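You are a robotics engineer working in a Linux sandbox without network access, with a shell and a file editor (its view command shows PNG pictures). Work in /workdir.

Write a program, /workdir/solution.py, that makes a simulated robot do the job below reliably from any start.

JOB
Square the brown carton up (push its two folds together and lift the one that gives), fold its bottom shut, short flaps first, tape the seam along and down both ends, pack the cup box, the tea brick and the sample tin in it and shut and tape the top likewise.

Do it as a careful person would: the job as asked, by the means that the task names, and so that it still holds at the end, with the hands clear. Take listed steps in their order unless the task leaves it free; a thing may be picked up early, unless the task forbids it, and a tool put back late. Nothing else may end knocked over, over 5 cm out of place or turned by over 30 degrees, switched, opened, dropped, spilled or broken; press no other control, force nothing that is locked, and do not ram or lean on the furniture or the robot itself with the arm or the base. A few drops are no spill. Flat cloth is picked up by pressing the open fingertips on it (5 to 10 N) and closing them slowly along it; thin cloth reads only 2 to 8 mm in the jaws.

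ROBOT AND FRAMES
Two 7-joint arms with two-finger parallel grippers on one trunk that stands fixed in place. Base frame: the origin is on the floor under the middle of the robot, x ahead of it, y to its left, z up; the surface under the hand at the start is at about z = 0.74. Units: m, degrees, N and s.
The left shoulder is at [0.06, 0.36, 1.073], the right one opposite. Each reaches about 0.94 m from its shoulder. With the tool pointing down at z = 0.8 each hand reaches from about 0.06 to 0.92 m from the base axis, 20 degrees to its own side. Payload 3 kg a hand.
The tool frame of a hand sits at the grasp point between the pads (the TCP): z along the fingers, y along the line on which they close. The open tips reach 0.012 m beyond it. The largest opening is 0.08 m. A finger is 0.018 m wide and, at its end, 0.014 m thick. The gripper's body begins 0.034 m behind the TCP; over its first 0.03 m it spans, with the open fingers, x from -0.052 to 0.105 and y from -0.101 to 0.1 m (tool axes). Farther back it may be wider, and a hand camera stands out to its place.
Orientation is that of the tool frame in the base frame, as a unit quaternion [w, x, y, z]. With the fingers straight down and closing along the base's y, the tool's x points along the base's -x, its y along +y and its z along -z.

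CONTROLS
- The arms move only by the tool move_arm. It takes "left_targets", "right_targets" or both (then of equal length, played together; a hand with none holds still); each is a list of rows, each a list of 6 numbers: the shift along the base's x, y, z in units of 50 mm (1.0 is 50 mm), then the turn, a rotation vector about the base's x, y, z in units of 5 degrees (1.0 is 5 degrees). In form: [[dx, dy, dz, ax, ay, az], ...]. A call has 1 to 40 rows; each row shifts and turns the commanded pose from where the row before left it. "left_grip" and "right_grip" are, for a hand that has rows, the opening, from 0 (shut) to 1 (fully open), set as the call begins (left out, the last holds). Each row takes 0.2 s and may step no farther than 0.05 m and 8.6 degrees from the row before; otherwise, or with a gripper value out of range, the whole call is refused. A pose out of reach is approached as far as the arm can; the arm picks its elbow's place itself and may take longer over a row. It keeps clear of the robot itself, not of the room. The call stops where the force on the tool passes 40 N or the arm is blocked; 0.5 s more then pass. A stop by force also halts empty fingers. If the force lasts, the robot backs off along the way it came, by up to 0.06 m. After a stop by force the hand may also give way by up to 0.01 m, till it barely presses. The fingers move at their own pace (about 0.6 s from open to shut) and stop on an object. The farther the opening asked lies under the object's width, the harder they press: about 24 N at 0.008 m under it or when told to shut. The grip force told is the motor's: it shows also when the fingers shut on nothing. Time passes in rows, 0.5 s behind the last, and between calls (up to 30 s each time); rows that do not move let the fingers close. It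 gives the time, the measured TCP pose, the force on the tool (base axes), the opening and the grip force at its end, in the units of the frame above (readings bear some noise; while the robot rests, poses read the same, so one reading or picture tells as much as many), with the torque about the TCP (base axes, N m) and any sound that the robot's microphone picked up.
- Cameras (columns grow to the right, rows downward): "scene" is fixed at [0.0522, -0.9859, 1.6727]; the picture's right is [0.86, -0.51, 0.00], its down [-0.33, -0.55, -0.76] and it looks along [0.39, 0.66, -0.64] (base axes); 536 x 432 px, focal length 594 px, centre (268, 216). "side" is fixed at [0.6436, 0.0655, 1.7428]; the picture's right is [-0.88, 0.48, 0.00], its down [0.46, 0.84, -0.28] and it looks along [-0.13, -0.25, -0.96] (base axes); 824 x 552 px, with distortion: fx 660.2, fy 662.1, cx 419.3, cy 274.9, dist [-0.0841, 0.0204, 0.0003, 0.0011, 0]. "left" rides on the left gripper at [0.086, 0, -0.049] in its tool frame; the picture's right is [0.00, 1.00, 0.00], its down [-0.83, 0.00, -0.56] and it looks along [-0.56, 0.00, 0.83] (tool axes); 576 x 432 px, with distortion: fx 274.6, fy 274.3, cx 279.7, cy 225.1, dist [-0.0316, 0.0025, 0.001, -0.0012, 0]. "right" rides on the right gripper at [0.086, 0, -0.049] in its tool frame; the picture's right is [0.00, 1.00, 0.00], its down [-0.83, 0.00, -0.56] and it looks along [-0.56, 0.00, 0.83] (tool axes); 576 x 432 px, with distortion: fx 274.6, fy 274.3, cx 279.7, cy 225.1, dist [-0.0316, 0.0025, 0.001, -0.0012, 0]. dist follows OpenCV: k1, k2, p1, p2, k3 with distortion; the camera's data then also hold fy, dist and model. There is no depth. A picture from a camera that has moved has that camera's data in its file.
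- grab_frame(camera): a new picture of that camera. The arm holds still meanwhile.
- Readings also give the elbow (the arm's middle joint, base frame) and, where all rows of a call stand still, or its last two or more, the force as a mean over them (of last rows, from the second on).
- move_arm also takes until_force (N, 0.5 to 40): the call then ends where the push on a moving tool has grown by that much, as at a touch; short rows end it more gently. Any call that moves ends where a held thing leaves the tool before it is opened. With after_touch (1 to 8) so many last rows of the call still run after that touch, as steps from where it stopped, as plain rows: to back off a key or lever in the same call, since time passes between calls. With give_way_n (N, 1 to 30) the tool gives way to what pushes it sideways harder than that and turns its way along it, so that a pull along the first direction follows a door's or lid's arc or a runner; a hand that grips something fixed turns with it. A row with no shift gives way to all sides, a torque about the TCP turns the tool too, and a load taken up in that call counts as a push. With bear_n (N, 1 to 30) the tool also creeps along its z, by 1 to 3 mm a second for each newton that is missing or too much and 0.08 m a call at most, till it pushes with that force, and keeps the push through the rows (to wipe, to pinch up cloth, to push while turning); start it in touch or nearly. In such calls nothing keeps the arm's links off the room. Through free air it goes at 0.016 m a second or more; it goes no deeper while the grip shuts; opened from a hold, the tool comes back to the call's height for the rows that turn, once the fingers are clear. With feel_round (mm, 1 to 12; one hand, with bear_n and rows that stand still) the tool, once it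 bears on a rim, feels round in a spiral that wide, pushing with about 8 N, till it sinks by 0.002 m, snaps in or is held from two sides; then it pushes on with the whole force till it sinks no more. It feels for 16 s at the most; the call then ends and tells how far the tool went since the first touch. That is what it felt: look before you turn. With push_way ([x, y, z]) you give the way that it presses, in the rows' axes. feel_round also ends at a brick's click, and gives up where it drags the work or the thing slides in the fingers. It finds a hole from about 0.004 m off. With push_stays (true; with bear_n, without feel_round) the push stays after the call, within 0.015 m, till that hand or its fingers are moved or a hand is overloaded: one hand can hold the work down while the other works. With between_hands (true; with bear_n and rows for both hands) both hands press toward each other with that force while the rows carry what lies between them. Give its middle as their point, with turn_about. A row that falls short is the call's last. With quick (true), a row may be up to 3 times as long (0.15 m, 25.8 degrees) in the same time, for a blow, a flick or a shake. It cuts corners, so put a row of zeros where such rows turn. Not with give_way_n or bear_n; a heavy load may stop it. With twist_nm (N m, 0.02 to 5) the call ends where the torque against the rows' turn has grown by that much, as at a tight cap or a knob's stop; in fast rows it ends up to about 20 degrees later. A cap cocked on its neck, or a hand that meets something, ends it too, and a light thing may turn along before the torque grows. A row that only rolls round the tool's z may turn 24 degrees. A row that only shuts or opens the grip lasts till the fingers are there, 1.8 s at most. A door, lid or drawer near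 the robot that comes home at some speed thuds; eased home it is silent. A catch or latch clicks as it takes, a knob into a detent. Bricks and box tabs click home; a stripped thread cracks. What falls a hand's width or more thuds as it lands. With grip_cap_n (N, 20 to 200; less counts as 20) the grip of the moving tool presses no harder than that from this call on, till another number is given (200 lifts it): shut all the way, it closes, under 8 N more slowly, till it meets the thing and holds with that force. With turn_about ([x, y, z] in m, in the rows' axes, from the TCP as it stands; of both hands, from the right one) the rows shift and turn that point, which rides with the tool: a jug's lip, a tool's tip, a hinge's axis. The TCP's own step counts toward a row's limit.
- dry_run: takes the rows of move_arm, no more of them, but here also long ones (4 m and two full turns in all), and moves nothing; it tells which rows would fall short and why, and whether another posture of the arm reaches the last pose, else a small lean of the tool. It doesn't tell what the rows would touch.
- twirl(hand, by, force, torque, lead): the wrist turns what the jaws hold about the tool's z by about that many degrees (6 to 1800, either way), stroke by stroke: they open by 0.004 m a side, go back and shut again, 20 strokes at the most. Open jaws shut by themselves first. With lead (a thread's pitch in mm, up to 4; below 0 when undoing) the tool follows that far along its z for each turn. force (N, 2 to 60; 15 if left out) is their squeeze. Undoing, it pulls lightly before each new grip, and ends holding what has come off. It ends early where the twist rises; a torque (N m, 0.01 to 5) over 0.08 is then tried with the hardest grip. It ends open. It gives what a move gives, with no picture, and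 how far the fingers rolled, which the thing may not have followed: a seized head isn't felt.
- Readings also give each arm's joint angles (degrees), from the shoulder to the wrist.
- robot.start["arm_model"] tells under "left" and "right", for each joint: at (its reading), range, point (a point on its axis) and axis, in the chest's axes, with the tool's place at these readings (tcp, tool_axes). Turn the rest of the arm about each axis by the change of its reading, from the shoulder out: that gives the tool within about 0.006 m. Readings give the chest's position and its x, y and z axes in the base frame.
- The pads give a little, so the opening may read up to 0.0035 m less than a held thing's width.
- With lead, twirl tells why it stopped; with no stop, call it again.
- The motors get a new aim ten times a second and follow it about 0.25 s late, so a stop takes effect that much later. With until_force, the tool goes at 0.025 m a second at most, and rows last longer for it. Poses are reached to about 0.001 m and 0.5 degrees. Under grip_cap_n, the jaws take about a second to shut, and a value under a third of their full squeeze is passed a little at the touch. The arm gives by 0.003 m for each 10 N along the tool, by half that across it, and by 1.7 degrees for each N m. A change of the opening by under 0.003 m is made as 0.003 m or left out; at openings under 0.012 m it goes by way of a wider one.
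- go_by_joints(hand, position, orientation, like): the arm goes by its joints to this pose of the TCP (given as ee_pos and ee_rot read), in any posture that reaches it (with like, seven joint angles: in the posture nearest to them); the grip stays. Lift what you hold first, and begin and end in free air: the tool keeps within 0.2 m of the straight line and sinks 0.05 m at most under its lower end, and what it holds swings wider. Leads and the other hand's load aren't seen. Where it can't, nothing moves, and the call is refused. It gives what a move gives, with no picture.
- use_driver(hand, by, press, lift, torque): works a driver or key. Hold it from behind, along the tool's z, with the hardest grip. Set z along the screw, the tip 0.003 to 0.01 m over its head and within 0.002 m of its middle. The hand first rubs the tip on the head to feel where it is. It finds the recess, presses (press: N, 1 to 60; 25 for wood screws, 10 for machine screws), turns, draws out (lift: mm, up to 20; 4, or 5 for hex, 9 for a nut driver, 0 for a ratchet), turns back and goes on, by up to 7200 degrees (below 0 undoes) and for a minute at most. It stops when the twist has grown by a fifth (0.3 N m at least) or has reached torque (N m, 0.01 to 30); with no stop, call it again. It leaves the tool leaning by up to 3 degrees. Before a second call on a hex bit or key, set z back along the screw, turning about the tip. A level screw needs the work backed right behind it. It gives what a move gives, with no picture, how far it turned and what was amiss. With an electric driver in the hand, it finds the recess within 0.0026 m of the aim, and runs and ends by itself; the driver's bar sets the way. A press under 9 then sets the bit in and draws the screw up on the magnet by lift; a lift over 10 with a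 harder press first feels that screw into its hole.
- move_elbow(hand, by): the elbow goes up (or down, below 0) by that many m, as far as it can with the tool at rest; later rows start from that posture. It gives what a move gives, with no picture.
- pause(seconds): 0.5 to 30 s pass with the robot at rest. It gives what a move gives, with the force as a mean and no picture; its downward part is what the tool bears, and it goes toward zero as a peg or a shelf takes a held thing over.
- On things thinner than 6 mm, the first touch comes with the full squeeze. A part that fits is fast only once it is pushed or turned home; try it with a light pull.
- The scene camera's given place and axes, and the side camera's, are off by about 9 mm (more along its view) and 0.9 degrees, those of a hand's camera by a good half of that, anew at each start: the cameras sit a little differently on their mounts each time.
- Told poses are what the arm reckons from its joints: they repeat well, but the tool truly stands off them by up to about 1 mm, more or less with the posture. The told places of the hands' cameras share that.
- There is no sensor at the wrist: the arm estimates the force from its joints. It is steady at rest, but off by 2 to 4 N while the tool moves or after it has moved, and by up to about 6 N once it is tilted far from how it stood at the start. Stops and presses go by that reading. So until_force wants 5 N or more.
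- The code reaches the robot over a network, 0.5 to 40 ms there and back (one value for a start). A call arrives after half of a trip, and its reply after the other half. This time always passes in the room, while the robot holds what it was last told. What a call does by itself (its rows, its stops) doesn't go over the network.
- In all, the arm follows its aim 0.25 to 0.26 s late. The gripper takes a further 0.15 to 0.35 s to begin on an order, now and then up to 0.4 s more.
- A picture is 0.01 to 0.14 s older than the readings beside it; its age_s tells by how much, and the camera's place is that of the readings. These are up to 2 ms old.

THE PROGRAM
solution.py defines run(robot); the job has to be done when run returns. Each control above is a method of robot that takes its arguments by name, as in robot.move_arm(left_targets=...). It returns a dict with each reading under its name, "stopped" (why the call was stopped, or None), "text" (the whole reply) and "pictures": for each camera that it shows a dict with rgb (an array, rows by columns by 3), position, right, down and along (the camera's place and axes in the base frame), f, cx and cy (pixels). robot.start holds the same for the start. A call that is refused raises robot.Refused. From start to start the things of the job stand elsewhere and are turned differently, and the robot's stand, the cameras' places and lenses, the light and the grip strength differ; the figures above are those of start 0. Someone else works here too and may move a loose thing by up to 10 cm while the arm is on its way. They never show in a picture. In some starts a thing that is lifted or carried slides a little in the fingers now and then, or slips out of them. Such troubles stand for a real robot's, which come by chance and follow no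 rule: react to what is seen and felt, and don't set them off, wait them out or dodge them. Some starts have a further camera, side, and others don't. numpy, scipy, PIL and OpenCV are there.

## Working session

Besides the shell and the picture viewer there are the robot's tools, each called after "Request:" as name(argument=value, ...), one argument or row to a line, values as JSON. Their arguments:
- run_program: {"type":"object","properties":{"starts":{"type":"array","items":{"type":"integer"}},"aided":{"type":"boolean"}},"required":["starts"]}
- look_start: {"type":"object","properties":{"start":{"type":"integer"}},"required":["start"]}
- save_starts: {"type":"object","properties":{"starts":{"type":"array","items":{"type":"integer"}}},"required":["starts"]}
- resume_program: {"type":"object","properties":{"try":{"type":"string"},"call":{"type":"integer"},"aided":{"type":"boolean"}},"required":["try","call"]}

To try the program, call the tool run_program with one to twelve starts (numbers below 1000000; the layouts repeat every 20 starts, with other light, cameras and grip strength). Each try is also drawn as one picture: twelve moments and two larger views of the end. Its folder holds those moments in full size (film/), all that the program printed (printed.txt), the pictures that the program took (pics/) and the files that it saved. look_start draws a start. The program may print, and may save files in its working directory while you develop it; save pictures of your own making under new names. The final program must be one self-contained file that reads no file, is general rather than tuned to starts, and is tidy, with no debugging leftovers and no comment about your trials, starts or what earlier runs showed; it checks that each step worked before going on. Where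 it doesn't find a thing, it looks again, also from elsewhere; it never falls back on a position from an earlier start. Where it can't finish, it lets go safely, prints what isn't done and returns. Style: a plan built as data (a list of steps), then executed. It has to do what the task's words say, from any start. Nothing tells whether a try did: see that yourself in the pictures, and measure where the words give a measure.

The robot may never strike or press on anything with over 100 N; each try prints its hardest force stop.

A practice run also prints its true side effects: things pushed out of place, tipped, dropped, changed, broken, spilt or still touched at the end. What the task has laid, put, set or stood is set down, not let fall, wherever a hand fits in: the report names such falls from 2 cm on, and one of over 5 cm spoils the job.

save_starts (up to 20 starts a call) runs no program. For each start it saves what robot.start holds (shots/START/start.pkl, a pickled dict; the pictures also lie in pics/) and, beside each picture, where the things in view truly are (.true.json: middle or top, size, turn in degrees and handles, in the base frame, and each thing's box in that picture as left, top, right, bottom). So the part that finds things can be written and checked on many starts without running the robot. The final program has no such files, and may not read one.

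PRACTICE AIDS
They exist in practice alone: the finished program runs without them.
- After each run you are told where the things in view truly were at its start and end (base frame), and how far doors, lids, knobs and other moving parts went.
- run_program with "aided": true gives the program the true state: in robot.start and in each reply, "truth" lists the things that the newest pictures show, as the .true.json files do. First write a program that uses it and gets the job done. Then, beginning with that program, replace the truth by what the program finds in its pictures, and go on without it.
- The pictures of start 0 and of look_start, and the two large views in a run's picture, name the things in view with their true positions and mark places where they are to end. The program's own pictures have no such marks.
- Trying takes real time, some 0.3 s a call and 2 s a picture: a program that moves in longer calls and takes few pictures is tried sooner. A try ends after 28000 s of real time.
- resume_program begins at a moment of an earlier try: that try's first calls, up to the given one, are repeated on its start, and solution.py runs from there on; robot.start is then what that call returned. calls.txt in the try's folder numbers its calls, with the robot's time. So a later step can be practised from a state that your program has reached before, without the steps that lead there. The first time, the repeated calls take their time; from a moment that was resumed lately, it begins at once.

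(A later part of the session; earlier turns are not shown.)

Request:
run_program(
  starts=[35,28,31,26,21,22],
  aided=true,
)

```text
start 35: the program crashed; ended at 0 s after 0 calls; force stops 0; side effects: none; picture: runs/051_start35/film.png
truly, at the start (base frame, m): brown carton middle [0.5, 0.001, 0.742], turned -93.0 degrees; cup box middle [0.567, 0.316, 0.762], turned -6.0 degrees; brown carton inside top [0.451, 0.004, 0.813], turned -93.0 degrees; tea brick middle [0.655, 0.188, 0.753], turned 141.0 degrees; sample tin middle [0.442, 0.283, 0.762], turned 162.0 degrees; brown carton back wall middle [0.492, -0.138, 0.751], turned to 178.0 degrees (shut 90.0, open 0.0); brown carton back top flap middle [0.584, -0.144, 0.751], turned to 0.0 degrees (shut 90.0, open 0.0); brown carton back bottom flap middle [0.401, -0.133, 0.751], turned to 0.0 degrees (shut 90.0, open 0.0); brown carton left wall middle [0.502, 0.031, 0.748], turned to 2.0 degrees (shut 90.0, open 0.0); brown carton front top flap middle [0.592, -0.004, 0.742], turned to 0.0 degrees (shut 90.0, open 0.0); brown carton front bottom flap middle [0.409, 0.007, 0.742], turned to 0.0 degrees (shut 90.0, open 0.0); brown carton left top flap middle [0.589, 0.026, 0.748], turned to 0.0 degrees (shut 90.0, open 0.0); brown carton left bottom flap middle [0.415, 0.037, 0.748], turned to 0.0 degrees (shut 90.0, open 0.0); red tape gun middle [0.572, -0.359, 0.769], turned -1.0 degrees; small caddy middle [0.523, 0.415, 0.765], turned 90.0 degrees; celadon cup middle [0.445, 0.47, 0.755], turned 90.0 degrees
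truly, at the end (base frame, m): brown carton middle [0.5, 0.001, 0.742], turned -93.0 degrees; cup box middle [0.567, 0.316, 0.762], turned -6.0 degrees; brown carton inside top [0.451, 0.004, 0.813], turned -93.0 degrees; tea brick middle [0.655, 0.188, 0.753], turned 141.0 degrees; sample tin middle [0.442, 0.283, 0.762], turned 162.0 degrees; brown carton back wall middle [0.492, -0.138, 0.751], turned to 178.0 degrees (shut 90.0, open 0.0); brown carton back top flap middle [0.584, -0.144, 0.751], turned to 0.0 degrees (shut 90.0, open 0.0); brown carton back bottom flap middle [0.401, -0.133, 0.751], turned to 0.0 degrees (shut 90.0, open 0.0); brown carton left wall middle [0.502, 0.031, 0.748], turned to 2.0 degrees (shut 90.0, open 0.0); brown carton front top flap middle [0.592, -0.004, 0.742], turned to 0.0 degrees (shut 90.0, open 0.0); brown carton front bottom flap middle [0.409, 0.007, 0.742], turned to 0.0 degrees (shut 90.0, open 0.0); brown carton left top flap middle [0.589, 0.026, 0.748], turned to 0.0 degrees (shut 90.0, open 0.0); brown carton left bottom flap middle [0.415, 0.037, 0.748], turned to 0.0 degrees (shut 90.0, open 0.0); red tape gun middle [0.572, -0.359, 0.769], turned -1.0 degrees; small caddy middle [0.523, 0.415, 0.765], turned 90.0 degrees; celadon cup middle [0.445, 0.47, 0.755], turned 90.0 degrees
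truly, parts that move: brown carton back wall turns from 90 (shut) to 0 (open) degrees: 178 at the start, 178 to 178 on the way, 178 at the end; brown carton back top flap turns from 90 (shut) to 0 (open) degrees: 0 at the start, 0 to 0 on the way, 0 at the end; brown carton back bottom flap turns from 90 (shut) to 0 (open) degrees: 0 at the start, 0 to 0 on the way, 0 at the end; brown carton left wall turns from 90 (shut) to 0 (open) degrees: 2 at the start, 2 to 2 on the way, 2 at the end; brown carton front top flap turns from 90 (shut) to 0 (open) degrees: 0 at the start, 0 to 0 on the way, 0 at the end; brown carton front bottom flap turns from 90 (shut) to 0 (open) degrees: 0 at the start, 0 to 0 on the way, 0 at the end; brown carton left top flap turns from 90 (shut) to 0 (open) degrees: 0 at the start, 0 to 0 on the way, 0 at the end; brown carton left bottom flap turns from 90 (shut) to 0 (open) degrees: 0 at the start, 0 to 0 on the way, 0 at the end
Traceback (most recent call last):
  File "solution.py", line 1607, in run
    try: _run(P)
         ~~~~^^^
  File "solution.py", line 1486, in run
    if not carry_out(job, step):
           ~~~~~~~~~^^^^^^^^^^^
  File "solution.py", line 1466, in carry_out
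    step.action(job)
    ~~~~~~~~~~~^^^^^
  File "solution.py", line 1576, in act
    log(f'STEP {index} {step.text} call {job.arms.robot.n} t={job.arms.reply["clock"]:.0f}')
    ~~~^^^^^^^^^^^^^^^^^^^^^^^^^^^^^^^^^^^^^^^^^^^^^^^^^^^^^^^^^^^^^^^^^^^^^^^^^^^^^^^^^^^^^
  File "solution.py", line 1497, in log
    def log(*a): print(*a, file=LOG, flush=True)
                 ~~~~~^^^^^^^^^^^^^^^^^^^^^^^^^^
TypeError: print() got an unexpected keyword argument 'file'

During handling of the above exception, another exception occurred:

Traceback (most recent call last):
  File "solution.py", line 1608, in run
    except Exception: log(traceback.format_exc()); print(traceback.format_exc()[-600:])
                      ~~~^^^^^^^^^^^^^^^^^^^^^^^^
  File "solution.py", line 1497, in log
    def log(*a): print(*a, file=LOG, flush=True)
                 ~~~~~^^^^^^^^^^^^^^^^^^^^^^^^^^
TypeError: print() got an unexpected keyword argument 'file'

start 28: the program crashed; ended at 0 s after 0 calls; force stops 0; side effects: none; picture: runs/051_start28/film.png
truly, at the start (base frame, m): brown carton middle [0.483, 0.077, 0.742], turned -83.0 degrees; cup box middle [0.354, 0.256, 0.762], turned 41.0 degrees; brown carton inside top [0.434, 0.07, 0.813], turned -83.0 degrees; tea brick middle [0.471, 0.273, 0.753], turned 115.0 degrees; sample tin middle [0.657, 0.276, 0.762], turned -41.0 degrees; leaflet middle [0.825, -0.081, 0.873], turned -81.0 degrees; brown carton back top flap middle [0.591, -0.05, 0.751], turned to 0.0 degrees (shut 90.0, open 0.0); brown carton right top flap middle [0.591, -0.081, 0.744], turned to -0.0 degrees (shut 90.0, open 0.0); brown carton back wall middle [0.501, -0.062, 0.751], turned to 178.0 degrees (shut 90.0, open 0.0);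 brown carton front top flap middle [0.573, 0.089, 0.742], turned to 0.0 degrees (shut 90.0, open 0.0); brown carton right wall middle [0.505, -0.092, 0.744], turned to 2.0 degrees (shut 90.0, open 0.0); brown carton left top flap middle [0.566, 0.118, 0.748], turned to 0.0 degrees (shut 90.0, open 0.0); celadon cup middle [0.445, 0.47, 0.755], turned 90.0 degrees; small caddy middle [0.523, 0.415, 0.765], turned 90.0 degrees; caddy stopper middle [0.523, 0.49, 0.751], turned 90.0 degrees; brown carton left wall middle [0.479, 0.107, 0.748], turned to 2.0 degrees (shut 90.0, open 0.0)
truly, at the end (base frame, m): brown carton middle [0.483, 0.077, 0.742], turned -83.0 degrees; cup box middle [0.354, 0.256, 0.762], turned 41.0 degrees; brown carton inside top [0.434, 0.07, 0.813], turned -83.0 degrees; tea brick middle [0.471, 0.273, 0.753], turned 115.0 degrees; sample tin middle [0.657, 0.276, 0.762], turned -41.0 degrees; leaflet middle [0.825, -0.081, 0.873], turned -81.0 degrees; brown carton back top flap middle [0.591, -0.05, 0.751], turned to 0.0 degrees (shut 90.0, open 0.0); brown carton right top flap middle [0.591, -0.081, 0.744], turned to -0.0 degrees (shut 90.0, open 0.0); brown carton back wall middle [0.501, -0.062, 0.751], turned to 178.0 degrees (shut 90.0, open 0.0); brown carton front top flap middle [0.573, 0.089, 0.742], turned to 0.0 degrees (shut 90.0, open 0.0); brown carton right wall middle [0.505, -0.092, 0.744], turned to 2.0 degrees (shut 90.0, open 0.0); brown carton left top flap middle [0.566, 0.118, 0.748], turned to 0.0 degrees (shut 90.0, open 0.0); celadon cup middle [0.445, 0.47, 0.755], turned 90.0 degrees; small caddy middle [0.523, 0.415, 0.765], turned 90.0 degrees; caddy stopper middle [0.523, 0.49, 0.751], turned 90.0 degrees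; brown carton left wall middle [0.479, 0.107, 0.748], turned to 2.0 degrees (shut 90.0, open 0.0)
truly, parts that move: brown carton back top flap turns from 90 (shut) to 0 (open) degrees: 0 at the start, 0 to 0 on the way, 0 at the end; brown carton right top flap turns from 90 (shut) to 0 (open) degrees: -0 at the start, -0 to -0 on the way, -0 at the end; brown carton back wall turns from 90 (shut) to 0 (open) degrees: 178 at the start, 178 to 178 on the way, 178 at the end; brown carton front top flap turns from 90 (shut) to 0 (open) degrees: 0 at the start, 0 to 0 on the way, 0 at the end; brown carton right wall turns from 90 (shut) to 0 (open) degrees: 2 at the start, 2 to 2 on the way, 2 at the end; brown carton left top flap turns from 90 (shut) to 0 (open) degrees: 0 at the start, 0 to 0 on the way, 0 at the end; brown carton left wall turns from 90 (shut) to 0 (open) degrees: 2 at the start, 2 to 2 on the way, 2 at the end
Traceback (most recent call last):
  File "solution.py", line 1607, in run
    try: _run(P)
         ~~~~^^^
  File "solution.py", line 1486, in run
    if not carry_out(job, step):
           ~~~~~~~~~^^^^^^^^^^^
  File "solution.py", line 1466, in carry_out
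    step.action(job)
    ~~~~~~~~~~~^^^^^
  File "solution.py", line 1576, in act
    log(f'STEP {index} {step.text} call {job.arms.robot.n} t={job.arms.reply["clock"]:.0f}')
    ~~~^^^^^^^^^^^^^^^^^^^^^^^^^^^^^^^^^^^^^^^^^^^^^^^^^^^^^^^^^^^^^^^^^^^^^^^^^^^^^^^^^^^^^
  File "solution.py", line 1497, in log
    def log(*a): print(*a, file=LOG, flush=True)
                 ~~~~~^^^^^^^^^^^^^^^^^^^^^^^^^^
TypeError: print() got an unexpected keyword argument 'file'

During handling of the above exception, another exception occurred:

Traceback (most recent call last):
  File "solution.py", line 1608, in run
    except Exception: log(traceback.format_exc()); print(traceback.format_exc()[-600:])
                      ~~~^^^^^^^^^^^^^^^^^^^^^^^^
  File "solution.py", line 1497, in log
    def log(*a): print(*a, file=LOG, flush=True)
                 ~~~~~^^^^^^^^^^^^^^^^^^^^^^^^^^
TypeError: print() got an unexpected keyword argument 'file'

start 31: the program crashed; ended at 0 s after 0 calls; force stops 0; side effects: none; picture: runs/051_start31/film.png
truly, at the start (base frame, m): brown carton middle [0.501, -0.207, 0.742], turned -127.0 degrees; cup box middle [0.354, 0.072, 0.762], turned 87.0 degrees; brown carton inside top [0.461, -0.177, 0.813], turned -127.0 degrees; tea brick middle [0.503, -0.024, 0.753], turned 109.0 degrees; sample tin middle [0.626, -0.018, 0.762], turned 88.0 degrees; small caddy middle [0.473, 0.215, 0.765], turned 90.0 degrees; celadon strainer middle [0.555, 0.245, 0.752], turned 90.0 degrees; caddy stopper middle [0.473, 0.29, 0.751], turned 90.0 degrees; brown carton back top flap middle [0.489, -0.374, 0.751], turned to 0.0 degrees (shut 90.0, open 0.0); bamboo scoop middle [0.623, 0.29, 0.747], turned -90.0 degrees;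 brown carton right top flap middle [0.468, -0.395, 0.744], turned to -0.0 degrees (shut 90.0, open 0.0); celadon pitcher middle [0.555, 0.34, 0.766], turned -90.0 degrees; leaflet middle [0.804, 0.18, 0.873], turned -90.0 degrees; celadon cup middle [0.395, 0.27, 0.755], turned 90.0 degrees; brown carton back wall middle [0.416, -0.319, 0.751], turned to 178.0 degrees (shut 90.0, open 0.0); leaflet middle [0.762, -0.331, 0.873], turned -88.0 degrees
truly, at the end (base frame, m): brown carton middle [0.501, -0.207, 0.742], turned -127.0 degrees; cup box middle [0.354, 0.072, 0.762], turned 87.0 degrees; brown carton inside top [0.461, -0.177, 0.813], turned -127.0 degrees; tea brick middle [0.503, -0.024, 0.753], turned 109.0 degrees; sample tin middle [0.626, -0.018, 0.762], turned 88.0 degrees; small caddy middle [0.473, 0.215, 0.765], turned 90.0 degrees; celadon strainer middle [0.555, 0.245, 0.752], turned 90.0 degrees; caddy stopper middle [0.473, 0.29, 0.751], turned 90.0 degrees; brown carton back top flap middle [0.489, -0.374, 0.751], turned to 0.0 degrees (shut 90.0, open 0.0); bamboo scoop middle [0.623, 0.29, 0.747], turned -90.0 degrees; brown carton right top flap middle [0.468, -0.395, 0.744], turned to -0.0 degrees (shut 90.0, open 0.0); celadon pitcher middle [0.555, 0.34, 0.766], turned -90.0 degrees; leaflet middle [0.804, 0.18, 0.873], turned -90.0 degrees; celadon cup middle [0.395, 0.27, 0.755], turned 90.0 degrees; brown carton back wall middle [0.416, -0.319, 0.751], turned to 178.0 degrees (shut 90.0, open 0.0); leaflet middle [0.762, -0.331, 0.873], turned -88.0 degrees
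truly, parts that move: brown carton back top flap turns from 90 (shut) to 0 (open) degrees: 0 at the start, 0 to 0 on the way, 0 at the end; brown carton right top flap turns from 90 (shut) to 0 (open) degrees: -0 at the start, -0 to -0 on the way, -0 at the end; brown carton back wall turns from 90 (shut) to 0 (open) degrees: 178 at the start, 178 to 178 on the way, 178 at the end
Traceback (most recent call last):
  File "solution.py", line 1607, in run
    try: _run(P)
         ~~~~^^^
  File "solution.py", line 1486, in run
    if not carry_out(job, step):
           ~~~~~~~~~^^^^^^^^^^^
  File "solution.py", line 1466, in carry_out
    step.action(job)
    ~~~~~~~~~~~^^^^^
  File "solution.py", line 1576, in act
    log(f'STEP {index} {step.text} call {job.arms.robot.n} t={job.arms.reply["clock"]:.0f}')
    ~~~^^^^^^^^^^^^^^^^^^^^^^^^^^^^^^^^^^^^^^^^^^^^^^^^^^^^^^^^^^^^^^^^^^^^^^^^^^^^^^^^^^^^^
  File "solution.py", line 1497, in log
    def log(*a): print(*a, file=LOG, flush=True)
                 ~~~~~^^^^^^^^^^^^^^^^^^^^^^^^^^
TypeError: print() got an unexpected keyword argument 'file'

During handling of the above exception, another exception occurred:

Traceback (most recent call last):
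  File "solution.py", line 1608, in run
    except Exception: log(traceback.format_exc()); print(traceback.format_exc()[-600:])
                      ~~~^^^^^^^^^^^^^^^^^^^^^^^^
  File "solution.py", line 1497, in log
    def log(*a): print(*a, file=LOG, flush=True)
                 ~~~~~^^^^^^^^^^^^^^^^^^^^^^^^^^
TypeError: print() got an unexpected keyword argument 'file'

start 26: the program crashed; ended at 0 s after 0 calls; force stops 0; side effects: none; picture: runs/051_start26/film.png
truly, at the start (base frame, m): brown carton middle [0.387, -0.196, 0.742], turned -69.0 degrees; cup box middle [0.391, 0.145, 0.762], turned -85.0 degrees; brown carton inside top [0.341, -0.214, 0.813], turned -69.0 degrees; tea brick middle [0.484, 0.025, 0.753], turned 131.0 degrees; sample tin middle [0.585, 0.166, 0.762], turned -101.0 degrees; brown carton back wall middle [0.437, -0.327, 0.751], turned to 178.0 degrees (shut 90.0, open 0.0); brown carton back top flap middle [0.523, -0.293, 0.751], turned to 0.0 degrees (shut 90.0, open 0.0); leaflet middle [0.804, 0.23, 0.873], turned -90.0 degrees; brown carton back bottom flap middle [0.352, -0.36, 0.751], turned to 0.0 degrees (shut 90.0, open 0.0); brown carton left wall middle [0.376, -0.168, 0.748], turned to 2.0 degrees (shut 90.0, open 0.0); brown carton front top flap middle [0.472, -0.163, 0.742], turned to 0.0 degrees (shut 90.0, open 0.0); celadon strainer middle [0.555, 0.295, 0.752], turned 90.0 degrees; brown carton left top flap middle [0.457, -0.136, 0.748], turned to 0.0 degrees (shut 90.0, open 0.0); small caddy middle [0.473, 0.265, 0.765], turned 90.0 degrees; brown carton front bottom flap middle [0.302, -0.229, 0.742], turned to 0.0 degrees (shut 90.0, open 0.0); brown carton left bottom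 flap middle [0.294, -0.2, 0.748], turned to 0.0 degrees (shut 90.0, open 0.0)
truly, at the end (base frame, m): brown carton middle [0.387, -0.196, 0.742], turned -69.0 degrees; cup box middle [0.391, 0.145, 0.762], turned -85.0 degrees; brown carton inside top [0.341, -0.214, 0.813], turned -69.0 degrees; tea brick middle [0.484, 0.025, 0.753], turned 131.0 degrees; sample tin middle [0.585, 0.166, 0.762], turned -101.0 degrees; brown carton back wall middle [0.437, -0.327, 0.751], turned to 178.0 degrees (shut 90.0, open 0.0); brown carton back top flap middle [0.523, -0.293, 0.751], turned to 0.0 degrees (shut 90.0, open 0.0); leaflet middle [0.804, 0.23, 0.873], turned -90.0 degrees; brown carton back bottom flap middle [0.352, -0.36, 0.751], turned to 0.0 degrees (shut 90.0, open 0.0); brown carton left wall middle [0.376, -0.168, 0.748], turned to 2.0 degrees (shut 90.0, open 0.0); brown carton front top flap middle [0.472, -0.163, 0.742], turned to 0.0 degrees (shut 90.0, open 0.0); celadon strainer middle [0.555, 0.295, 0.752], turned 90.0 degrees; brown carton left top flap middle [0.457, -0.136, 0.748], turned to 0.0 degrees (shut 90.0, open 0.0); small caddy middle [0.473, 0.265, 0.765], turned 90.0 degrees; brown carton front bottom flap middle [0.302, -0.229, 0.742], turned to 0.0 degrees (shut 90.0, open 0.0); brown carton left bottom flap middle [0.294, -0.2, 0.748], turned to 0.0 degrees (shut 90.0, open 0.0)
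truly, parts that move: brown carton back wall turns from 90 (shut) to 0 (open) degrees: 178 at the start, 178 to 178 on the way, 178 at the end; brown carton back top flap turns from 90 (shut) to 0 (open) degrees: 0 at the start, 0 to 0 on the way, 0 at the end; brown carton back bottom flap turns from 90 (shut) to 0 (open) degrees: 0 at the start, 0 to 0 on the way, 0 at the end; brown carton left wall turns from 90 (shut) to 0 (open) degrees: 2 at the start, 2 to 2 on the way, 2 at the end; brown carton front top flap turns from 90 (shut) to 0 (open) degrees: 0 at the start, 0 to 0 on the way, 0 at the end; brown carton left top flap turns from 90 (shut) to 0 (open) degrees: 0 at the start, 0 to 0 on the way, 0 at the end; brown carton front bottom flap turns from 90 (shut) to 0 (open) degrees: 0 at the start, 0 to 0 on the way, 0 at the end; brown carton left bottom flap turns from 90 (shut) to 0 (open) degrees: 0 at the start, 0 to 0 on the way, 0 at the end
Traceback (most recent call last):
  File "solution.py", line 1607, in run
    try: _run(P)
         ~~~~^^^
  File "solution.py", line 1486, in run
    if not carry_out(job, step):
           ~~~~~~~~~^^^^^^^^^^^
  File "solution.py", line 1466, in carry_out
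    step.action(job)
    ~~~~~~~~~~~^^^^^
  File "solution.py", line 1576, in act
    log(f'STEP {index} {step.text} call {job.arms.robot.n} t={job.arms.reply["clock"]:.0f}')
    ~~~^^^^^^^^^^^^^^^^^^^^^^^^^^^^^^^^^^^^^^^^^^^^^^^^^^^^^^^^^^^^^^^^^^^^^^^^^^^^^^^^^^^^^
  File "solution.py", line 1497, in log
    def log(*a): print(*a, file=LOG, flush=True)
                 ~~~~~^^^^^^^^^^^^^^^^^^^^^^^^^^
TypeError: print() got an unexpected keyword argument 'file'

During handling of the above exception, another exception occurred:

Traceback (most recent call last):
  File "solution.py", line 1608, in run
    except Exception: log(traceback.format_exc()); print(traceback.format_exc()[-600:])
                      ~~~^^^^^^^^^^^^^^^^^^^^^^^^
  File "solution.py", line 1497, in log
    def log(*a): print(*a, file=LOG, flush=True)
                 ~~~~~^^^^^^^^^^^^^^^^^^^^^^^^^^
TypeError: print() got an unexpected keyword argument 'file'

start 21: the program crashed; ended at 0 s after 0 calls; force stops 0; side effects: none; picture: runs/051_start21/film.png
truly, at the start (base frame, m): brown carton middle [0.546, -0.034, 0.742], turned -115.0 degrees; cup box middle [0.459, 0.288, 0.762], turned 7.0 degrees; brown carton inside top [0.501, -0.014, 0.813], turned -115.0 degrees; tea brick middle [0.612, 0.246, 0.753], turned 105.0 degrees; sample tin middle [0.501, 0.175, 0.762], turned 63.0 degrees; brown carton back top flap middle [0.571, -0.2, 0.751], turned to 0.0 degrees (shut 90.0, open 0.0); brown carton front top flap middle [0.629, -0.073, 0.742], turned to 0.0 degrees (shut 90.0, open 0.0); brown carton left top flap middle [0.638, -0.044, 0.748], turned to 0.0 degrees (shut 90.0, open 0.0); brown carton back wall middle [0.488, -0.161, 0.751], turned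 to 178.0 degrees (shut 90.0, open 0.0); brown carton left wall middle [0.559, -0.007, 0.748], turned to 2.0 degrees (shut 90.0, open 0.0); brown carton right top flap middle [0.554, -0.225, 0.744], turned to -0.0 degrees (shut 90.0, open 0.0); brown carton right wall middle [0.475, -0.189, 0.744], turned to 2.0 degrees (shut 90.0, open 0.0); brown carton back bottom flap middle [0.405, -0.123, 0.751], turned to 0.0 degrees (shut 90.0, open 0.0); brown carton left bottom flap middle [0.479, 0.03, 0.748], turned to 0.0 degrees (shut 90.0, open 0.0); brown carton front bottom flap middle [0.463, 0.004, 0.742], turned to 0.0 degrees (shut 90.0, open 0.0); small caddy middle [0.573, 0.415, 0.765], turned 90.0 degrees
truly, at the end (base frame, m): brown carton middle [0.546, -0.034, 0.742], turned -115.0 degrees; cup box middle [0.459, 0.288, 0.762], turned 7.0 degrees; brown carton inside top [0.501, -0.014, 0.813], turned -115.0 degrees; tea brick middle [0.612, 0.246, 0.753], turned 105.0 degrees; sample tin middle [0.501, 0.175, 0.762], turned 63.0 degrees; brown carton back top flap middle [0.571, -0.2, 0.751], turned to 0.0 degrees (shut 90.0, open 0.0); brown carton front top flap middle [0.629, -0.073, 0.742], turned to 0.0 degrees (shut 90.0, open 0.0); brown carton left top flap middle [0.638, -0.044, 0.748], turned to 0.0 degrees (shut 90.0, open 0.0); brown carton back wall middle [0.488, -0.161, 0.751], turned to 178.0 degrees (shut 90.0, open 0.0); brown carton left wall middle [0.559, -0.007, 0.748], turned to 2.0 degrees (shut 90.0, open 0.0); brown carton right top flap middle [0.554, -0.225, 0.744], turned to -0.0 degrees (shut 90.0, open 0.0); brown carton right wall middle [0.475, -0.189, 0.744], turned to 2.0 degrees (shut 90.0, open 0.0); brown carton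 back bottom flap middle [0.405, -0.123, 0.751], turned to 0.0 degrees (shut 90.0, open 0.0); brown carton left bottom flap middle [0.479, 0.03, 0.748], turned to 0.0 degrees (shut 90.0, open 0.0); brown carton front bottom flap middle [0.463, 0.004, 0.742], turned to 0.0 degrees (shut 90.0, open 0.0); small caddy middle [0.573, 0.415, 0.765], turned 90.0 degrees
truly, parts that move: brown carton back top flap turns from 90 (shut) to 0 (open) degrees: 0 at the start, 0 to 0 on the way, 0 at the end; brown carton front top flap turns from 90 (shut) to 0 (open) degrees: 0 at the start, 0 to 0 on the way, 0 at the end; brown carton left top flap turns from 90 (shut) to 0 (open) degrees: 0 at the start, 0 to 0 on the way, 0 at the end; brown carton back wall turns from 90 (shut) to 0 (open) degrees: 178 at the start, 178 to 178 on the way, 178 at the end; brown carton left wall turns from 90 (shut) to 0 (open) degrees: 2 at the start, 2 to 2 on the way, 2 at the end; brown carton right top flap turns from 90 (shut) to 0 (open) degrees: -0 at the start, -0 to -0 on the way, -0 at the end; brown carton right wall turns from 90 (shut) to 0 (open) degrees: 2 at the start, 2 to 2 on the way, 2 at the end; brown carton back bottom flap turns from 90 (shut) to 0 (open) degrees: 0 at the start, 0 to 0 on the way, 0 at the end
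Traceback (most recent call last):
  File "solution.py", line 1607, in run
    try: _run(P)
         ~~~~^^^
  File "solution.py", line 1486, in run
    if not carry_out(job, step):
           ~~~~~~~~~^^^^^^^^^^^
  File "solution.py", line 1466, in carry_out
    step.action(job)
    ~~~~~~~~~~~^^^^^
  File "solution.py", line 1576, in act
    log(f'STEP {index} {step.text} call {job.arms.robot.n} t={job.arms.reply["clock"]:.0f}')
    ~~~^^^^^^^^^^^^^^^^^^^^^^^^^^^^^^^^^^^^^^^^^^^^^^^^^^^^^^^^^^^^^^^^^^^^^^^^^^^^^^^^^^^^^
  File "solution.py", line 1497, in log
    def log(*a): print(*a, file=LOG, flush=True)
                 ~~~~~^^^^^^^^^^^^^^^^^^^^^^^^^^
TypeError: print() got an unexpected keyword argument 'file'

During handling of the above exception, another exception occurred:

Traceback (most recent call last):
  File "solution.py", line 1608, in run
    except Exception: log(traceback.format_exc()); print(traceback.format_exc()[-600:])
                      ~~~^^^^^^^^^^^^^^^^^^^^^^^^
  File "solution.py", line 1497, in log
    def log(*a): print(*a, file=LOG, flush=True)
                 ~~~~~^^^^^^^^^^^^^^^^^^^^^^^^^^
TypeError: print() got an unexpected keyword argument 'file'

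start 22: the program crashed; ended at 0 s after 0 calls; force stops 0; side effects: none; picture: runs/051_start22/film.png
truly, at the start (base frame, m): brown carton middle [0.546, -0.23, 0.742], turned -164.0 degrees; cup box middle [0.606, -0.028, 0.762], turned -166.0 degrees; brown carton inside top [0.533, -0.182, 0.813], turned -164.0 degrees; tea brick middle [0.457, -0.019, 0.753], turned -98.0 degrees; sample tin middle [0.467, 0.099, 0.762], turned 72.0 degrees; brown carton back top flap middle [0.436, -0.355, 0.751], turned to 0.0 degrees (shut 90.0, open 0.0); brown carton right top flap middle [0.406, -0.36, 0.744], turned to -0.0 degrees (shut 90.0, open 0.0); brown carton front top flap middle [0.571, -0.317, 0.742], turned to 0.0 degrees (shut 90.0, open 0.0); brown carton left top flap middle [0.599, -0.306, 0.748], turned to 0.0 degrees (shut 90.0, open 0.0); brown carton back wall middle [0.411, -0.267, 0.751], turned to 178.0 degrees (shut 90.0, open 0.0); red tape gun middle [0.56, -0.545, 0.769], turned 11.0 degrees; brown carton right wall middle [0.382, -0.275, 0.744], turned to 2.0 degrees (shut 90.0, open 0.0); brown carton left wall middle [0.575, -0.221, 0.748], turned to 2.0 degrees (shut 90.0, open 0.0); brown carton back bottom flap middle [0.387, -0.179, 0.751], turned to 0.0 degrees (shut 90.0, open 0.0); brown carton right bottom flap middle [0.359, -0.191, 0.744], turned to -0.0 degrees (shut 90.0, open 0.0); small caddy middle [0.523, 0.265, 0.765], turned 90.0 degrees
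truly, at the end (base frame, m): brown carton middle [0.546, -0.23, 0.742], turned -164.0 degrees; cup box middle [0.606, -0.028, 0.762], turned -166.0 degrees; brown carton inside top [0.533, -0.182, 0.813], turned -164.0 degrees; tea brick middle [0.457, -0.019, 0.753], turned -98.0 degrees; sample tin middle [0.467, 0.099, 0.762], turned 72.0 degrees; brown carton back top flap middle [0.436, -0.355, 0.751], turned to 0.0 degrees (shut 90.0, open 0.0); brown carton right top flap middle [0.406, -0.36, 0.744], turned to -0.0 degrees (shut 90.0, open 0.0); brown carton front top flap middle [0.571, -0.317, 0.742], turned to 0.0 degrees (shut 90.0, open 0.0); brown carton left top flap middle [0.599, -0.306, 0.748], turned to 0.0 degrees (shut 90.0, open 0.0); brown carton back wall middle [0.411, -0.267, 0.751], turned to 178.0 degrees (shut 90.0, open 0.0); red tape gun middle [0.56, -0.545, 0.769], turned 11.0 degrees; brown carton right wall middle [0.382, -0.275, 0.744], turned to 2.0 degrees (shut 90.0, open 0.0); brown carton left wall middle [0.575, -0.221, 0.748], turned to 2.0 degrees (shut 90.0, open 0.0); brown carton back bottom flap middle [0.387, -0.179, 0.751], turned to 0.0 degrees (shut 90.0, open 0.0); brown carton right bottom flap middle [0.359, -0.191, 0.744], turned to -0.0 degrees (shut 90.0, open 0.0); small caddy middle [0.523, 0.265, 0.765], turned 90.0 degrees
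truly, parts that move: brown carton back top flap turns from 90 (shut) to 0 (open) degrees: 0 at the start, 0 to 0 on the way, 0 at the end; brown carton right top flap turns from 90 (shut) to 0 (open) degrees: -0 at the start, -0 to -0 on the way, -0 at the end; brown carton front top flap turns from 90 (shut) to 0 (open) degrees: 0 at the start, 0 to 0 on the way, 0 at the end; brown carton left top flap turns from 90 (shut) to 0 (open) degrees: 0 at the start, 0 to 0 on the way, 0 at the end; brown carton back wall turns from 90 (shut) to 0 (open) degrees: 178 at the start, 178 to 178 on the way, 178 at the end; brown carton right wall turns from 90 (shut) to 0 (open) degrees: 2 at the start, 2 to 2 on the way, 2 at the end; brown carton left wall turns from 90 (shut) to 0 (open) degrees: 2 at the start, 2 to 2 on the way, 2 at the end; brown carton back bottom flap turns from 90 (shut) to 0 (open) degrees: 0 at the start, 0 to 0 on the way, 0 at the end
Traceback (most recent call last):
  File "solution.py", line 1607, in run
    try: _run(P)
         ~~~~^^^
  File "solution.py", line 1486, in run
    if not carry_out(job, step):
           ~~~~~~~~~^^^^^^^^^^^
  File "solution.py", line 1466, in carry_out
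    step.action(job)
    ~~~~~~~~~~~^^^^^
  File "solution.py", line 1576, in act
    log(f'STEP {index} {step.text} call {job.arms.robot.n} t={job.arms.reply["clock"]:.0f}')
    ~~~^^^^^^^^^^^^^^^^^^^^^^^^^^^^^^^^^^^^^^^^^^^^^^^^^^^^^^^^^^^^^^^^^^^^^^^^^^^^^^^^^^^^^
  File "solution.py", line 1497, in log
    def log(*a): print(*a, file=LOG, flush=True)
                 ~~~~~^^^^^^^^^^^^^^^^^^^^^^^^^^
TypeError: print() got an unexpected keyword argument 'file'

During handling of the above exception, another exception occurred:

Traceback (most recent call last):
  File "solution.py", line 1608, in run
    except Exception: log(traceback.format_exc()); print(traceback.format_exc()[-600:])
                      ~~~^^^^^^^^^^^^^^^^^^^^^^^^
  File "solution.py", line 1497, in log
    def log(*a): print(*a, file=LOG, flush=True)
                 ~~~~~^^^^^^^^^^^^^^^^^^^^^^^^^^
TypeError: print() got an unexpected keyword argument 'file'
```

```bash
cd /workdir && cat dev/hook.py && cat dv.py && cat mk.sh && cat lg.sh && wc -l src/*.py
```

```text
# ================================================================= DEV HOOK
import pickle, base64, time, traceback
np.set_printoptions(precision=3, suppress=True, linewidth=200)
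LOG = open('log.txt', 'w')
def log(*a): print(*a, file=LOG, flush=True)
class Proxy:
    def __init__(s, r, n=0):
        s._r = r; s.start = r.start; s.Refused = r.Refused; s.n = n; s.truth = {}; s.last = r.start; s.fresh = {}; s.job = None
    def __getattr__(s, k):
        f = getattr(s._r, k)
        def call(**kw):
            o = f(**kw); s.n += 1; s.last = o
            for t in o.get('truth') or []:
                b = s.truth.get(t['name'])
                if b and 'centre' in t and 'now' not in t and t['name'] in GOODS and np.linalg.norm(np.subtract(t['centre'], b['centre'])) > 0.006 and not (s.job and s.job.arms.load):
                    log('  MOVED', t['name'], np.array(b['centre']), np.array(t['centre']), t['yaw'], t['tilt'])
            for t in o.get('truth') or []: s.truth[t['name']] = t; s.fresh[t['name']] = t
            if k == 'grab_frame':
                log(f'   .{s.n} pic {kw["camera"]}')
            else:
                hs = [h for h in HANDS if h + '_targets' in kw or kw.get('hand') == h] or HANDS
                log(f'   .{s.n} {o["clock"]:.0f}s {k[:4]}', *[f"{h[0]}{np.array(o[h+'_ee_pos'])} F{np.round(o[h+'_wrist_force']).astype(int)} g{o[h+'_grip_width']*1000:.0f} q{np.round(o[h+'_joint angles']).astype(int)}" for h in hs], (o.get('stopped') or '')[:70].replace('stopped in ', ''), o.get('heard') or '', changed(o), gun_note(s, o) if 'right' in hs else '')
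            return o
        return call
def gun_note(P, o):
    t = [t for t in o.get('truth') or [] if t['name'] == 'red tape gun']
    if not t or not 0.012 < o['right_grip_width'] < 0.03: return ''
    w, *xyz = o['right_ee_rot']; R = Rotation.from_quat([*xyz, w]).as_matrix() @ HAND_ON_GUN.T
    d = (vec(*t[0]['centre']) - o['right_ee_pos']) @ R + GUN_GRIP - vec(-0.1415, 0.0505, 0)
    return 'GUN%s tilt%d/%d G%.0f' % (np.round(d * 1000).astype(int), t[0]['tilt'], np.degrees(np.arccos(R[2, 2])), o['right_grip_force'])
def angles(o):
    T = {t['name']: t for t in o.get('truth') or []} if 'clock' in o else o
    return ' '.join(''.join(w[0] for w in k.split()[2:]) + '=%d' % t['now'] for k, t in sorted(T.items()) if 'now' in t and 'carton' in k and abs(t['now']) > 1.5 and 'back wall' not in k and 'left wall' not in k)
def true_carton(T, flat):
    g = lambda n: vec(*T['brown carton' + n]['centre'])
    if flat and 'brown carton' in T: return g('') + heading(T['brown carton']['yaw']) * 0.07, T['brown carton']['yaw']
    for a, b in ((' left wall', ' right wall'), ('', ' back wall')):
        if 'brown carton' + a in T and 'brown carton' + b in T and 'centre' in T['brown carton' + a]:
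            d = g(b) - g(a)
            if np.hypot(*d[:2]) > 0.1: return (g(a) + g(b)) / 2, yaw_of(d)
    return None
_see = see_carton
def see_carton(job, *variants):
    P = job.arms.robot; P.fresh = {}; t0 = time.process_time()
    try:
        return _see(job, *variants)
    finally:
        c = job.carton; tc = true_carton(P.fresh, not variants[0].joints)
        log('  SEE carton %.3f %.3f %.1f' % (c.x, c.y, c.yaw), 'q%.2f' % c.quality, np.round(c.joints), 'err', None if tc is None else (np.round((c.place - tc[0])[:2] * 1000, 1), round(wrap(c.yaw - tc[1], 90), 1)), angles(P.fresh), 'cpu %.1f' % (time.process_time() - t0))
_locate = locate
def locate(views, variants, *a):
    f = _locate(views, variants, *a)
    log('    locate', variants[0].colours[0], None if f is None else '%.4f %.4f %.1f q%.2f %s' % (f.x, f.y, f.yaw, f.quality, np.round(f.joints)))
    return f
_thing = see_thing
def see_thing(job, name, *a):
    c = _thing(job, name, *a); t = job.arms.robot.truth.get('red tape gun' if 'gun' in name else name)
    if t:
        p = vec(*t['centre']) - ('gun' in name) * turn(Z, t['yaw']) @ vec(-0.1415, 0.0505, 0)
        log('  SEE', name, 'q%.2f' % c.quality, 'err', np.round((c.place - p)[:2] * 1000, 1), round(wrap(c.yaw - t['yaw'], c.period), 1), 'tilt', t['tilt'])
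    return c
def dump(job, index):
    th = lambda t: None if t is None else (t.x, t.y, t.yaw, t.size, t.joints)
    L = job.layout
    S = {k: v for k, v in vars(job).items() if k not in ('arms', 'things', 'layout', 'gun_rest', 'table')}
    pickle.dump(dict(index=index, n=job.arms.robot.n, rest=S, things={k: th(t) for k, t in job.things.items()}, gun=th(job.gun_rest), aim=job.arms.aim,
                     table=job.table and vars(job.table), layout=L and (L.work, L.taping, th(L.flat), L.needed)), open(f'state_{index}.pkl', 'wb'))
def restore(job, S):
    mv = lambda t, v: None if v is None else replace(t.moved(v[:2], v[2]), quality=1)
    S['rest'].pop('held', 0)
    vars(job).update(S['rest']); job.table = Table.__new__(Table); vars(job.table).update(S['table']); job.arms.aim = S['aim']
    for k, v in S['things'].items():
        job.things[k] = mv(good(k, v[3]) if k in GOODS else gun() if 'gun' in k else flat_carton() if S['index'] < 4 else box(*OUTER, LOW), v)
    if S['index'] >= 4:
        ch = ALL[S['index'] - 1].raw
        shape = ch.keywords['shape'] if getattr(ch, 'func', 0) is carton_is else lying_tube() if S['index'] == 4 else box(*OUTER, HIGH + .002) if S['index'] == 10 else box(*OUTER, LOW, short=0, long=-56)
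        job.things['carton'] = mv(shape, S['things']['carton'])
    job.gun_rest = mv(gun(), S['gun']); w, t, f, n = S['layout']; job.layout = Layout(w, t, mv(flat_carton(), f), n)
def wrap_step(index, step):
    action = step.action; step.raw = step.check
    def act(job, **kw):
        if job.arms.robot.at != index: dump(job, index)
        job.arms.robot.at = index
        log(f'STEP {index} {step.text} call {job.arms.robot.n} t={job.arms.reply["clock"]:.0f}')
        try: action(job, **kw)
        except Failed as e:
            log('  FAILED', e); raise
        if index == 0: log('  layout', job.layout.work, job.layout.taping, 'edge', job.table.edge, {k: (round(t.x, 3), round(t.y, 3), round(t.yaw)) for k, t in job.things.items()})
    step.action = act
    check = step.check
    def chk(job):
        try: r = check(job)
        except Failed as e:
            log('  FAILED check', e); raise
        if not r: log('  FAILED check')
        return r
    if check: step.check = chk
_print = print
def print(*a):
    if str(a[0]).startswith('CHECK'): log(' ', *a)
    else: _print(*a)
_run, _Job, ALL = run, Job, list(PLAN)
def run(robot):
    global Job
    S = pickle.loads(zlib.decompress(base64.b64decode(STATE))) if STATE else None
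    P = Proxy(robot, S['n'] if S else 0); P.at = -1
    for i, s in enumerate(PLAN): wrap_step(i, s)
    del PLAN[STOP:]
    jobs = []
    def Job(arms):
        job = _Job(arms); jobs.append(job); P.job = job
        if S: restore(job, S)
        return job
    if S: del PLAN[:S['index']]
    try: _run(P)
    except Exception: log(traceback.format_exc()); print(traceback.format_exc()[-600:])
    if P.at == STOP - 1: dump(jobs[0], STOP)
    log('END call', P.n, P.last.get('clock'), angles(P.truth))
import zlib
_was = {}
def changed(o):
    out = []
    for w in angles(o).split():
        k, v = w.split('=')
        if abs(int(v) - _was.get(k, 0)) > 1: out.append(w); _was[k] = int(v)
    return ' '.join(out)
#!/usr/bin/env python3
# dv.py [STOP] [RUN INDEX] : build dev solution; with RUN INDEX resume state
import sys,glob,zlib,base64,pickle,os,py_compile
a=sys.argv[1:]; stop=int(a[0]) if a else 99; st=''
if len(a)>2:
    d=sorted(glob.glob('/workdir/runs/'+a[1]+'*'))[-1]; raw=open(f'{d}/state_{a[2]}.pkl','rb').read(); st=base64.b64encode(zlib.compress(raw)).decode(); print(os.path.basename(d),'call',pickle.loads(raw)['n'])
s=''.join(open(f).read() for f in sorted(glob.glob('/workdir/src/*.py')))+open('/workdir/dev/hook.py').read()+f'STOP={stop}\nSTATE={st!r}\n'
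if os.environ.get('X'): s+=open(os.environ['X']).read()
open('/workdir/solution.py','w').write(s); py_compile.compile('/workdir/solution.py',doraise=True)
#!/bin/bash
cd /workdir; cat "$@" > solution.py; python3 -m py_compile solution.py
#!/bin/bash
# lg.sh RUN [STEP [q]] : overview, or the details of one step
f=$(ls -d /workdir/runs/$1* | tail -1)/log.txt
if [ -z "$2" ]; then grep -E "^STEP|SEE|FAILED|MOVED (cup box|tea brick|sample tin)|^END|Error|CHECK" $f | sed 's/np.float64//g; s/array//g; s/ cpu.*//; s/[][()]//g; s/^STEP \([0-9]*\) .* call/S\1/; s/ tilt 0//' | tr -s ' ' | cut -c1-110 | awk '/^S[0-9]/{printf "\n%s",$0;next}{printf " |%s",$0}END{print ""}'
else awk -v s="$2" '/^STEP/{c=($2==s)} c' $f | sed "s/np.float64//g; s/array//g; s/move //; $([ -z "$3" ] && echo 's/ q\[[^]]*\]//g')" | grep -v " pic " | grep -vE "MOVED (celadon|leaflet|low|small|bamboo|caddy|red)" | tr -s ' ' | cut -c1-170; fi
   75 src/a_geom.py
  126 src/b_arms.py
  169 src/c_view.py
  260 src/d_find.py
  140 src/e_layout.py
  619 src/f_steps.py
  101 src/g_main.py
 1490 total
```

```bash
cd /workdir && cat src/a_geom.py src/b_arms.py
```

```text
"""Erects, packs and tapes a carton with two arms.

The job is a list of steps (PLAN, at the end of the file). Each step looks at what it is about to
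touch, acts, and looks again to see that it worked. Lengths are in m, angles in degrees, forces in N.
"""
import itertools
from contextlib import suppress
from dataclasses import dataclass, field, replace
from functools import partial

import cv2
import numpy as np
from scipy import ndimage, optimize
from scipy.spatial.transform import Rotation

# ------------------------------------------------------------------------------------ geometry

X, Y, Z = np.eye(3)
HANDS = ('left', 'right')
SIDE = {'left': 1, 'right': -1}
TABLE = 0.74


def vec(*values):
    return np.array(values, float)


def sin(degrees):
    return np.sin(np.radians(degrees))


def cos(degrees):
    return np.cos(np.radians(degrees))


def unit(v):
    return np.asarray(v, float) / np.linalg.norm(v)


def heading(yaw):
    return vec(cos(yaw), sin(yaw), 0)


def yaw_of(v):
    return float(np.degrees(np.arctan2(v[1], v[0])))


def wrap(angle, period=360):
    return (angle + period / 2) % period - period / 2


def turn(axis, degrees):
    return Rotation.from_rotvec(unit(axis) * np.radians(degrees)).as_matrix()


def at_height(p, z):
    return vec(p[0], p[1], z)


def tool(fingers, camera):
    """Orientation of a hand whose fingers point along `fingers`, with its camera toward `camera`."""
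    z = unit(fingers)
    x = unit(camera - z * (camera @ z))
    return np.column_stack([x, np.cross(z, x), z])


def leaning(outward, lean):
    """Orientation of a hand that leans from the vertical toward `outward`, camera on that side."""
    return tool(-(outward * sin(lean) + Z * cos(lean)), outward)


class Failed(Exception):
    """A step could not be done."""


# ---------------------------------------------------------------------------------------- arms


class Slipped(Failed):
    """What a hand held has left it."""

    def __init__(self, name):
        super().__init__(f'the {name} slipped out of the fingers')
        self.name = name


class Arms:
    """Moves the hands through poses (place, rotation matrix) and keeps the latest readings."""

    def __init__(self, robot):
        self.robot = robot
        self.reply = robot.start
        self.aim = {hand: self.pose(hand) for hand in HANDS}
        self.load = None            # (hand, name, width) of the thing that is being carried

    def pose(self, hand):
        w, *xyz = self.reply[hand + '_ee_rot']
        return vec(*self.reply[hand + '_ee_pos']), Rotation.from_quat([*xyz, w]).as_matrix()

    def force(self, hand):
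        return vec(*self.reply[hand + '_wrist_force'])

    def opening(self, hand):
        return self.reply[hand + '_grip_width']

    def unwound(self, paths):
        """The paths, with a stop put first where a downward hand has to turn the way round that its wrist allows."""
        stops, widest = {}, 0
        for hand, path in paths.items():
            places, rots = zip(self.aim[hand], path[0])
            rolls = [wrap(SIDE[hand] * yaw_of(rot[:, 0]) - 110) + 110 for rot in rots]
            stops[hand] = np.mean(places, axis=0), leaning(heading(SIDE[hand] * np.mean(rolls)), 0)
            widest = max(widest, np.ptp(rolls) * all(rot[2, 2] < -0.5 for rot in rots))
        return {hand: [stops[hand], *path] for hand, path in paths.items()} if widest > 150 else paths

    def rows(self, paths, step, swing):
        """The rows for move_arm that lead each hand through its poses, in step with the other."""
        rows = {hand: [] for hand in paths}
        for poses in zip(*paths.values()):
            legs = {}
            for hand, (place, rot) in zip(paths, poses):
                last_place, last_rot = self.aim[hand]
                legs[hand] = place - last_place, Rotation.from_matrix(rot @ last_rot.T).as_rotvec(degrees=True)
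                self.aim[hand] = place, rot
            count = max(max(np.linalg.norm(shift) / step, np.linalg.norm(spin) / swing) for shift, spin in legs.values())
            count = max(1, int(np.ceil(count - 1e-6)))
            for hand, (shift, spin) in legs.items():
                rows[hand] += [(np.r_[shift / 0.05, spin / 5] / count).tolist()] * count
        return rows

    def move(self, paths, grip=None, step=0.04, swing=7.5, **options):
        """Moves along `paths` ({hand: poses}). Tells whether the move ended at a touch that was asked for."""
        rows = self.rows(self.unwound(paths), step, swing)
        if grip is not None:
            options.update({hand + '_grip': float(np.clip(grip / 0.08, 0, 1)) for hand in paths})
        for first in range(0, max(map(len, rows.values())), 40):
            targets = {hand + '_targets': part[first:first + 40] for hand, part in rows.items()}
            self.reply = self.robot.move_arm(**targets, **options)
            if self.reply['stopped']:
                break
        stopped = self.reply['stopped'] or ''
        astray = []
        for hand in paths:
            (place, rot), (aim_place, aim_rot) = self.pose(hand), self.aim[hand]
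            off = np.linalg.norm(place - aim_place) + 0.1 * Rotation.from_matrix(rot @ aim_rot.T).magnitude()
            if stopped or 'bear_n' in options:
                self.aim[hand] = place, rot
            elif off > 0.008 + np.linalg.norm(self.force(hand)) / 1500:
                self.aim[hand] = place, rot
                astray.append(hand)
        if self.load and ('left the' in stopped or self.opening(self.load[0]) < self.load[2] / 2):
            (_, name, _), self.load = self.load, None
            raise Slipped(name)
        if astray or (stopped and 'until_force' not in options):
            raise Failed(stopped or f'the {astray[0]} hand fell short of its aim')
        return bool(stopped)

    def both(self, pose_of, waypoints, **options):
        """Moves both hands; pose_of(side, *waypoint) is a hand's pose, with side 1 left and -1 right."""
        return self.move({hand: [pose_of(SIDE[hand], *point) for point in waypoints] for hand in HANDS}, **options)

    def go(self, hand, place, rot=None, **options):
        return self.move({hand: [(place, self.aim[hand][1] if rot is None else rot)]}, **options)

    def shift(self, hand, offset, **options):
        return self.go(hand, self.aim[hand][0] + offset, **options)

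    def grip(self, hand, opening, **options):
        self.move({hand: [self.aim[hand]] * 3}, grip=opening, **options)

    def grasp(self, hand, name, width):
        self.grip(hand, 0)
        self.wait(0.5)
        if abs(self.opening(hand) - width) > 0.002 + width / 10:
            raise Failed(f'the {name} is not in the fingers')
        self.load = hand, name, width

    def let_go(self, gap=0.012):
        (hand, _, width), self.load = self.load, None
        self.grip(hand, width + gap)

    def wait(self, seconds):
        self.reply = self.robot.pause(seconds=seconds)

    def relax(self, hand):
        """Brings the elbow back upright, if it has wandered, with the hand staying where it is."""
        joints = self.reply[hand + '_joint angles']
        if abs(joints[2]) < 15 and abs(joints[4]) < 45:
            return
        place, rot = self.aim[hand]
        x, y, z, w = Rotation.from_matrix(rot).as_quat().tolist()
        swing = -SIDE[hand] * yaw_of(place - vec(0.06, 0.36 * SIDE[hand], 0))
        roll = wrap(swing + SIDE[hand] * yaw_of(-rot[:, 0]) + 45) - 45
        try:
            self.reply = self.robot.go_by_joints(hand=hand, position=place.tolist(), orientation=[w, x, y, z],
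                                                 like=[swing, 5, 0, 105, 0, 65, roll])
        except self.robot.Refused:
            return
        self.aim[hand] = self.pose(hand)
```

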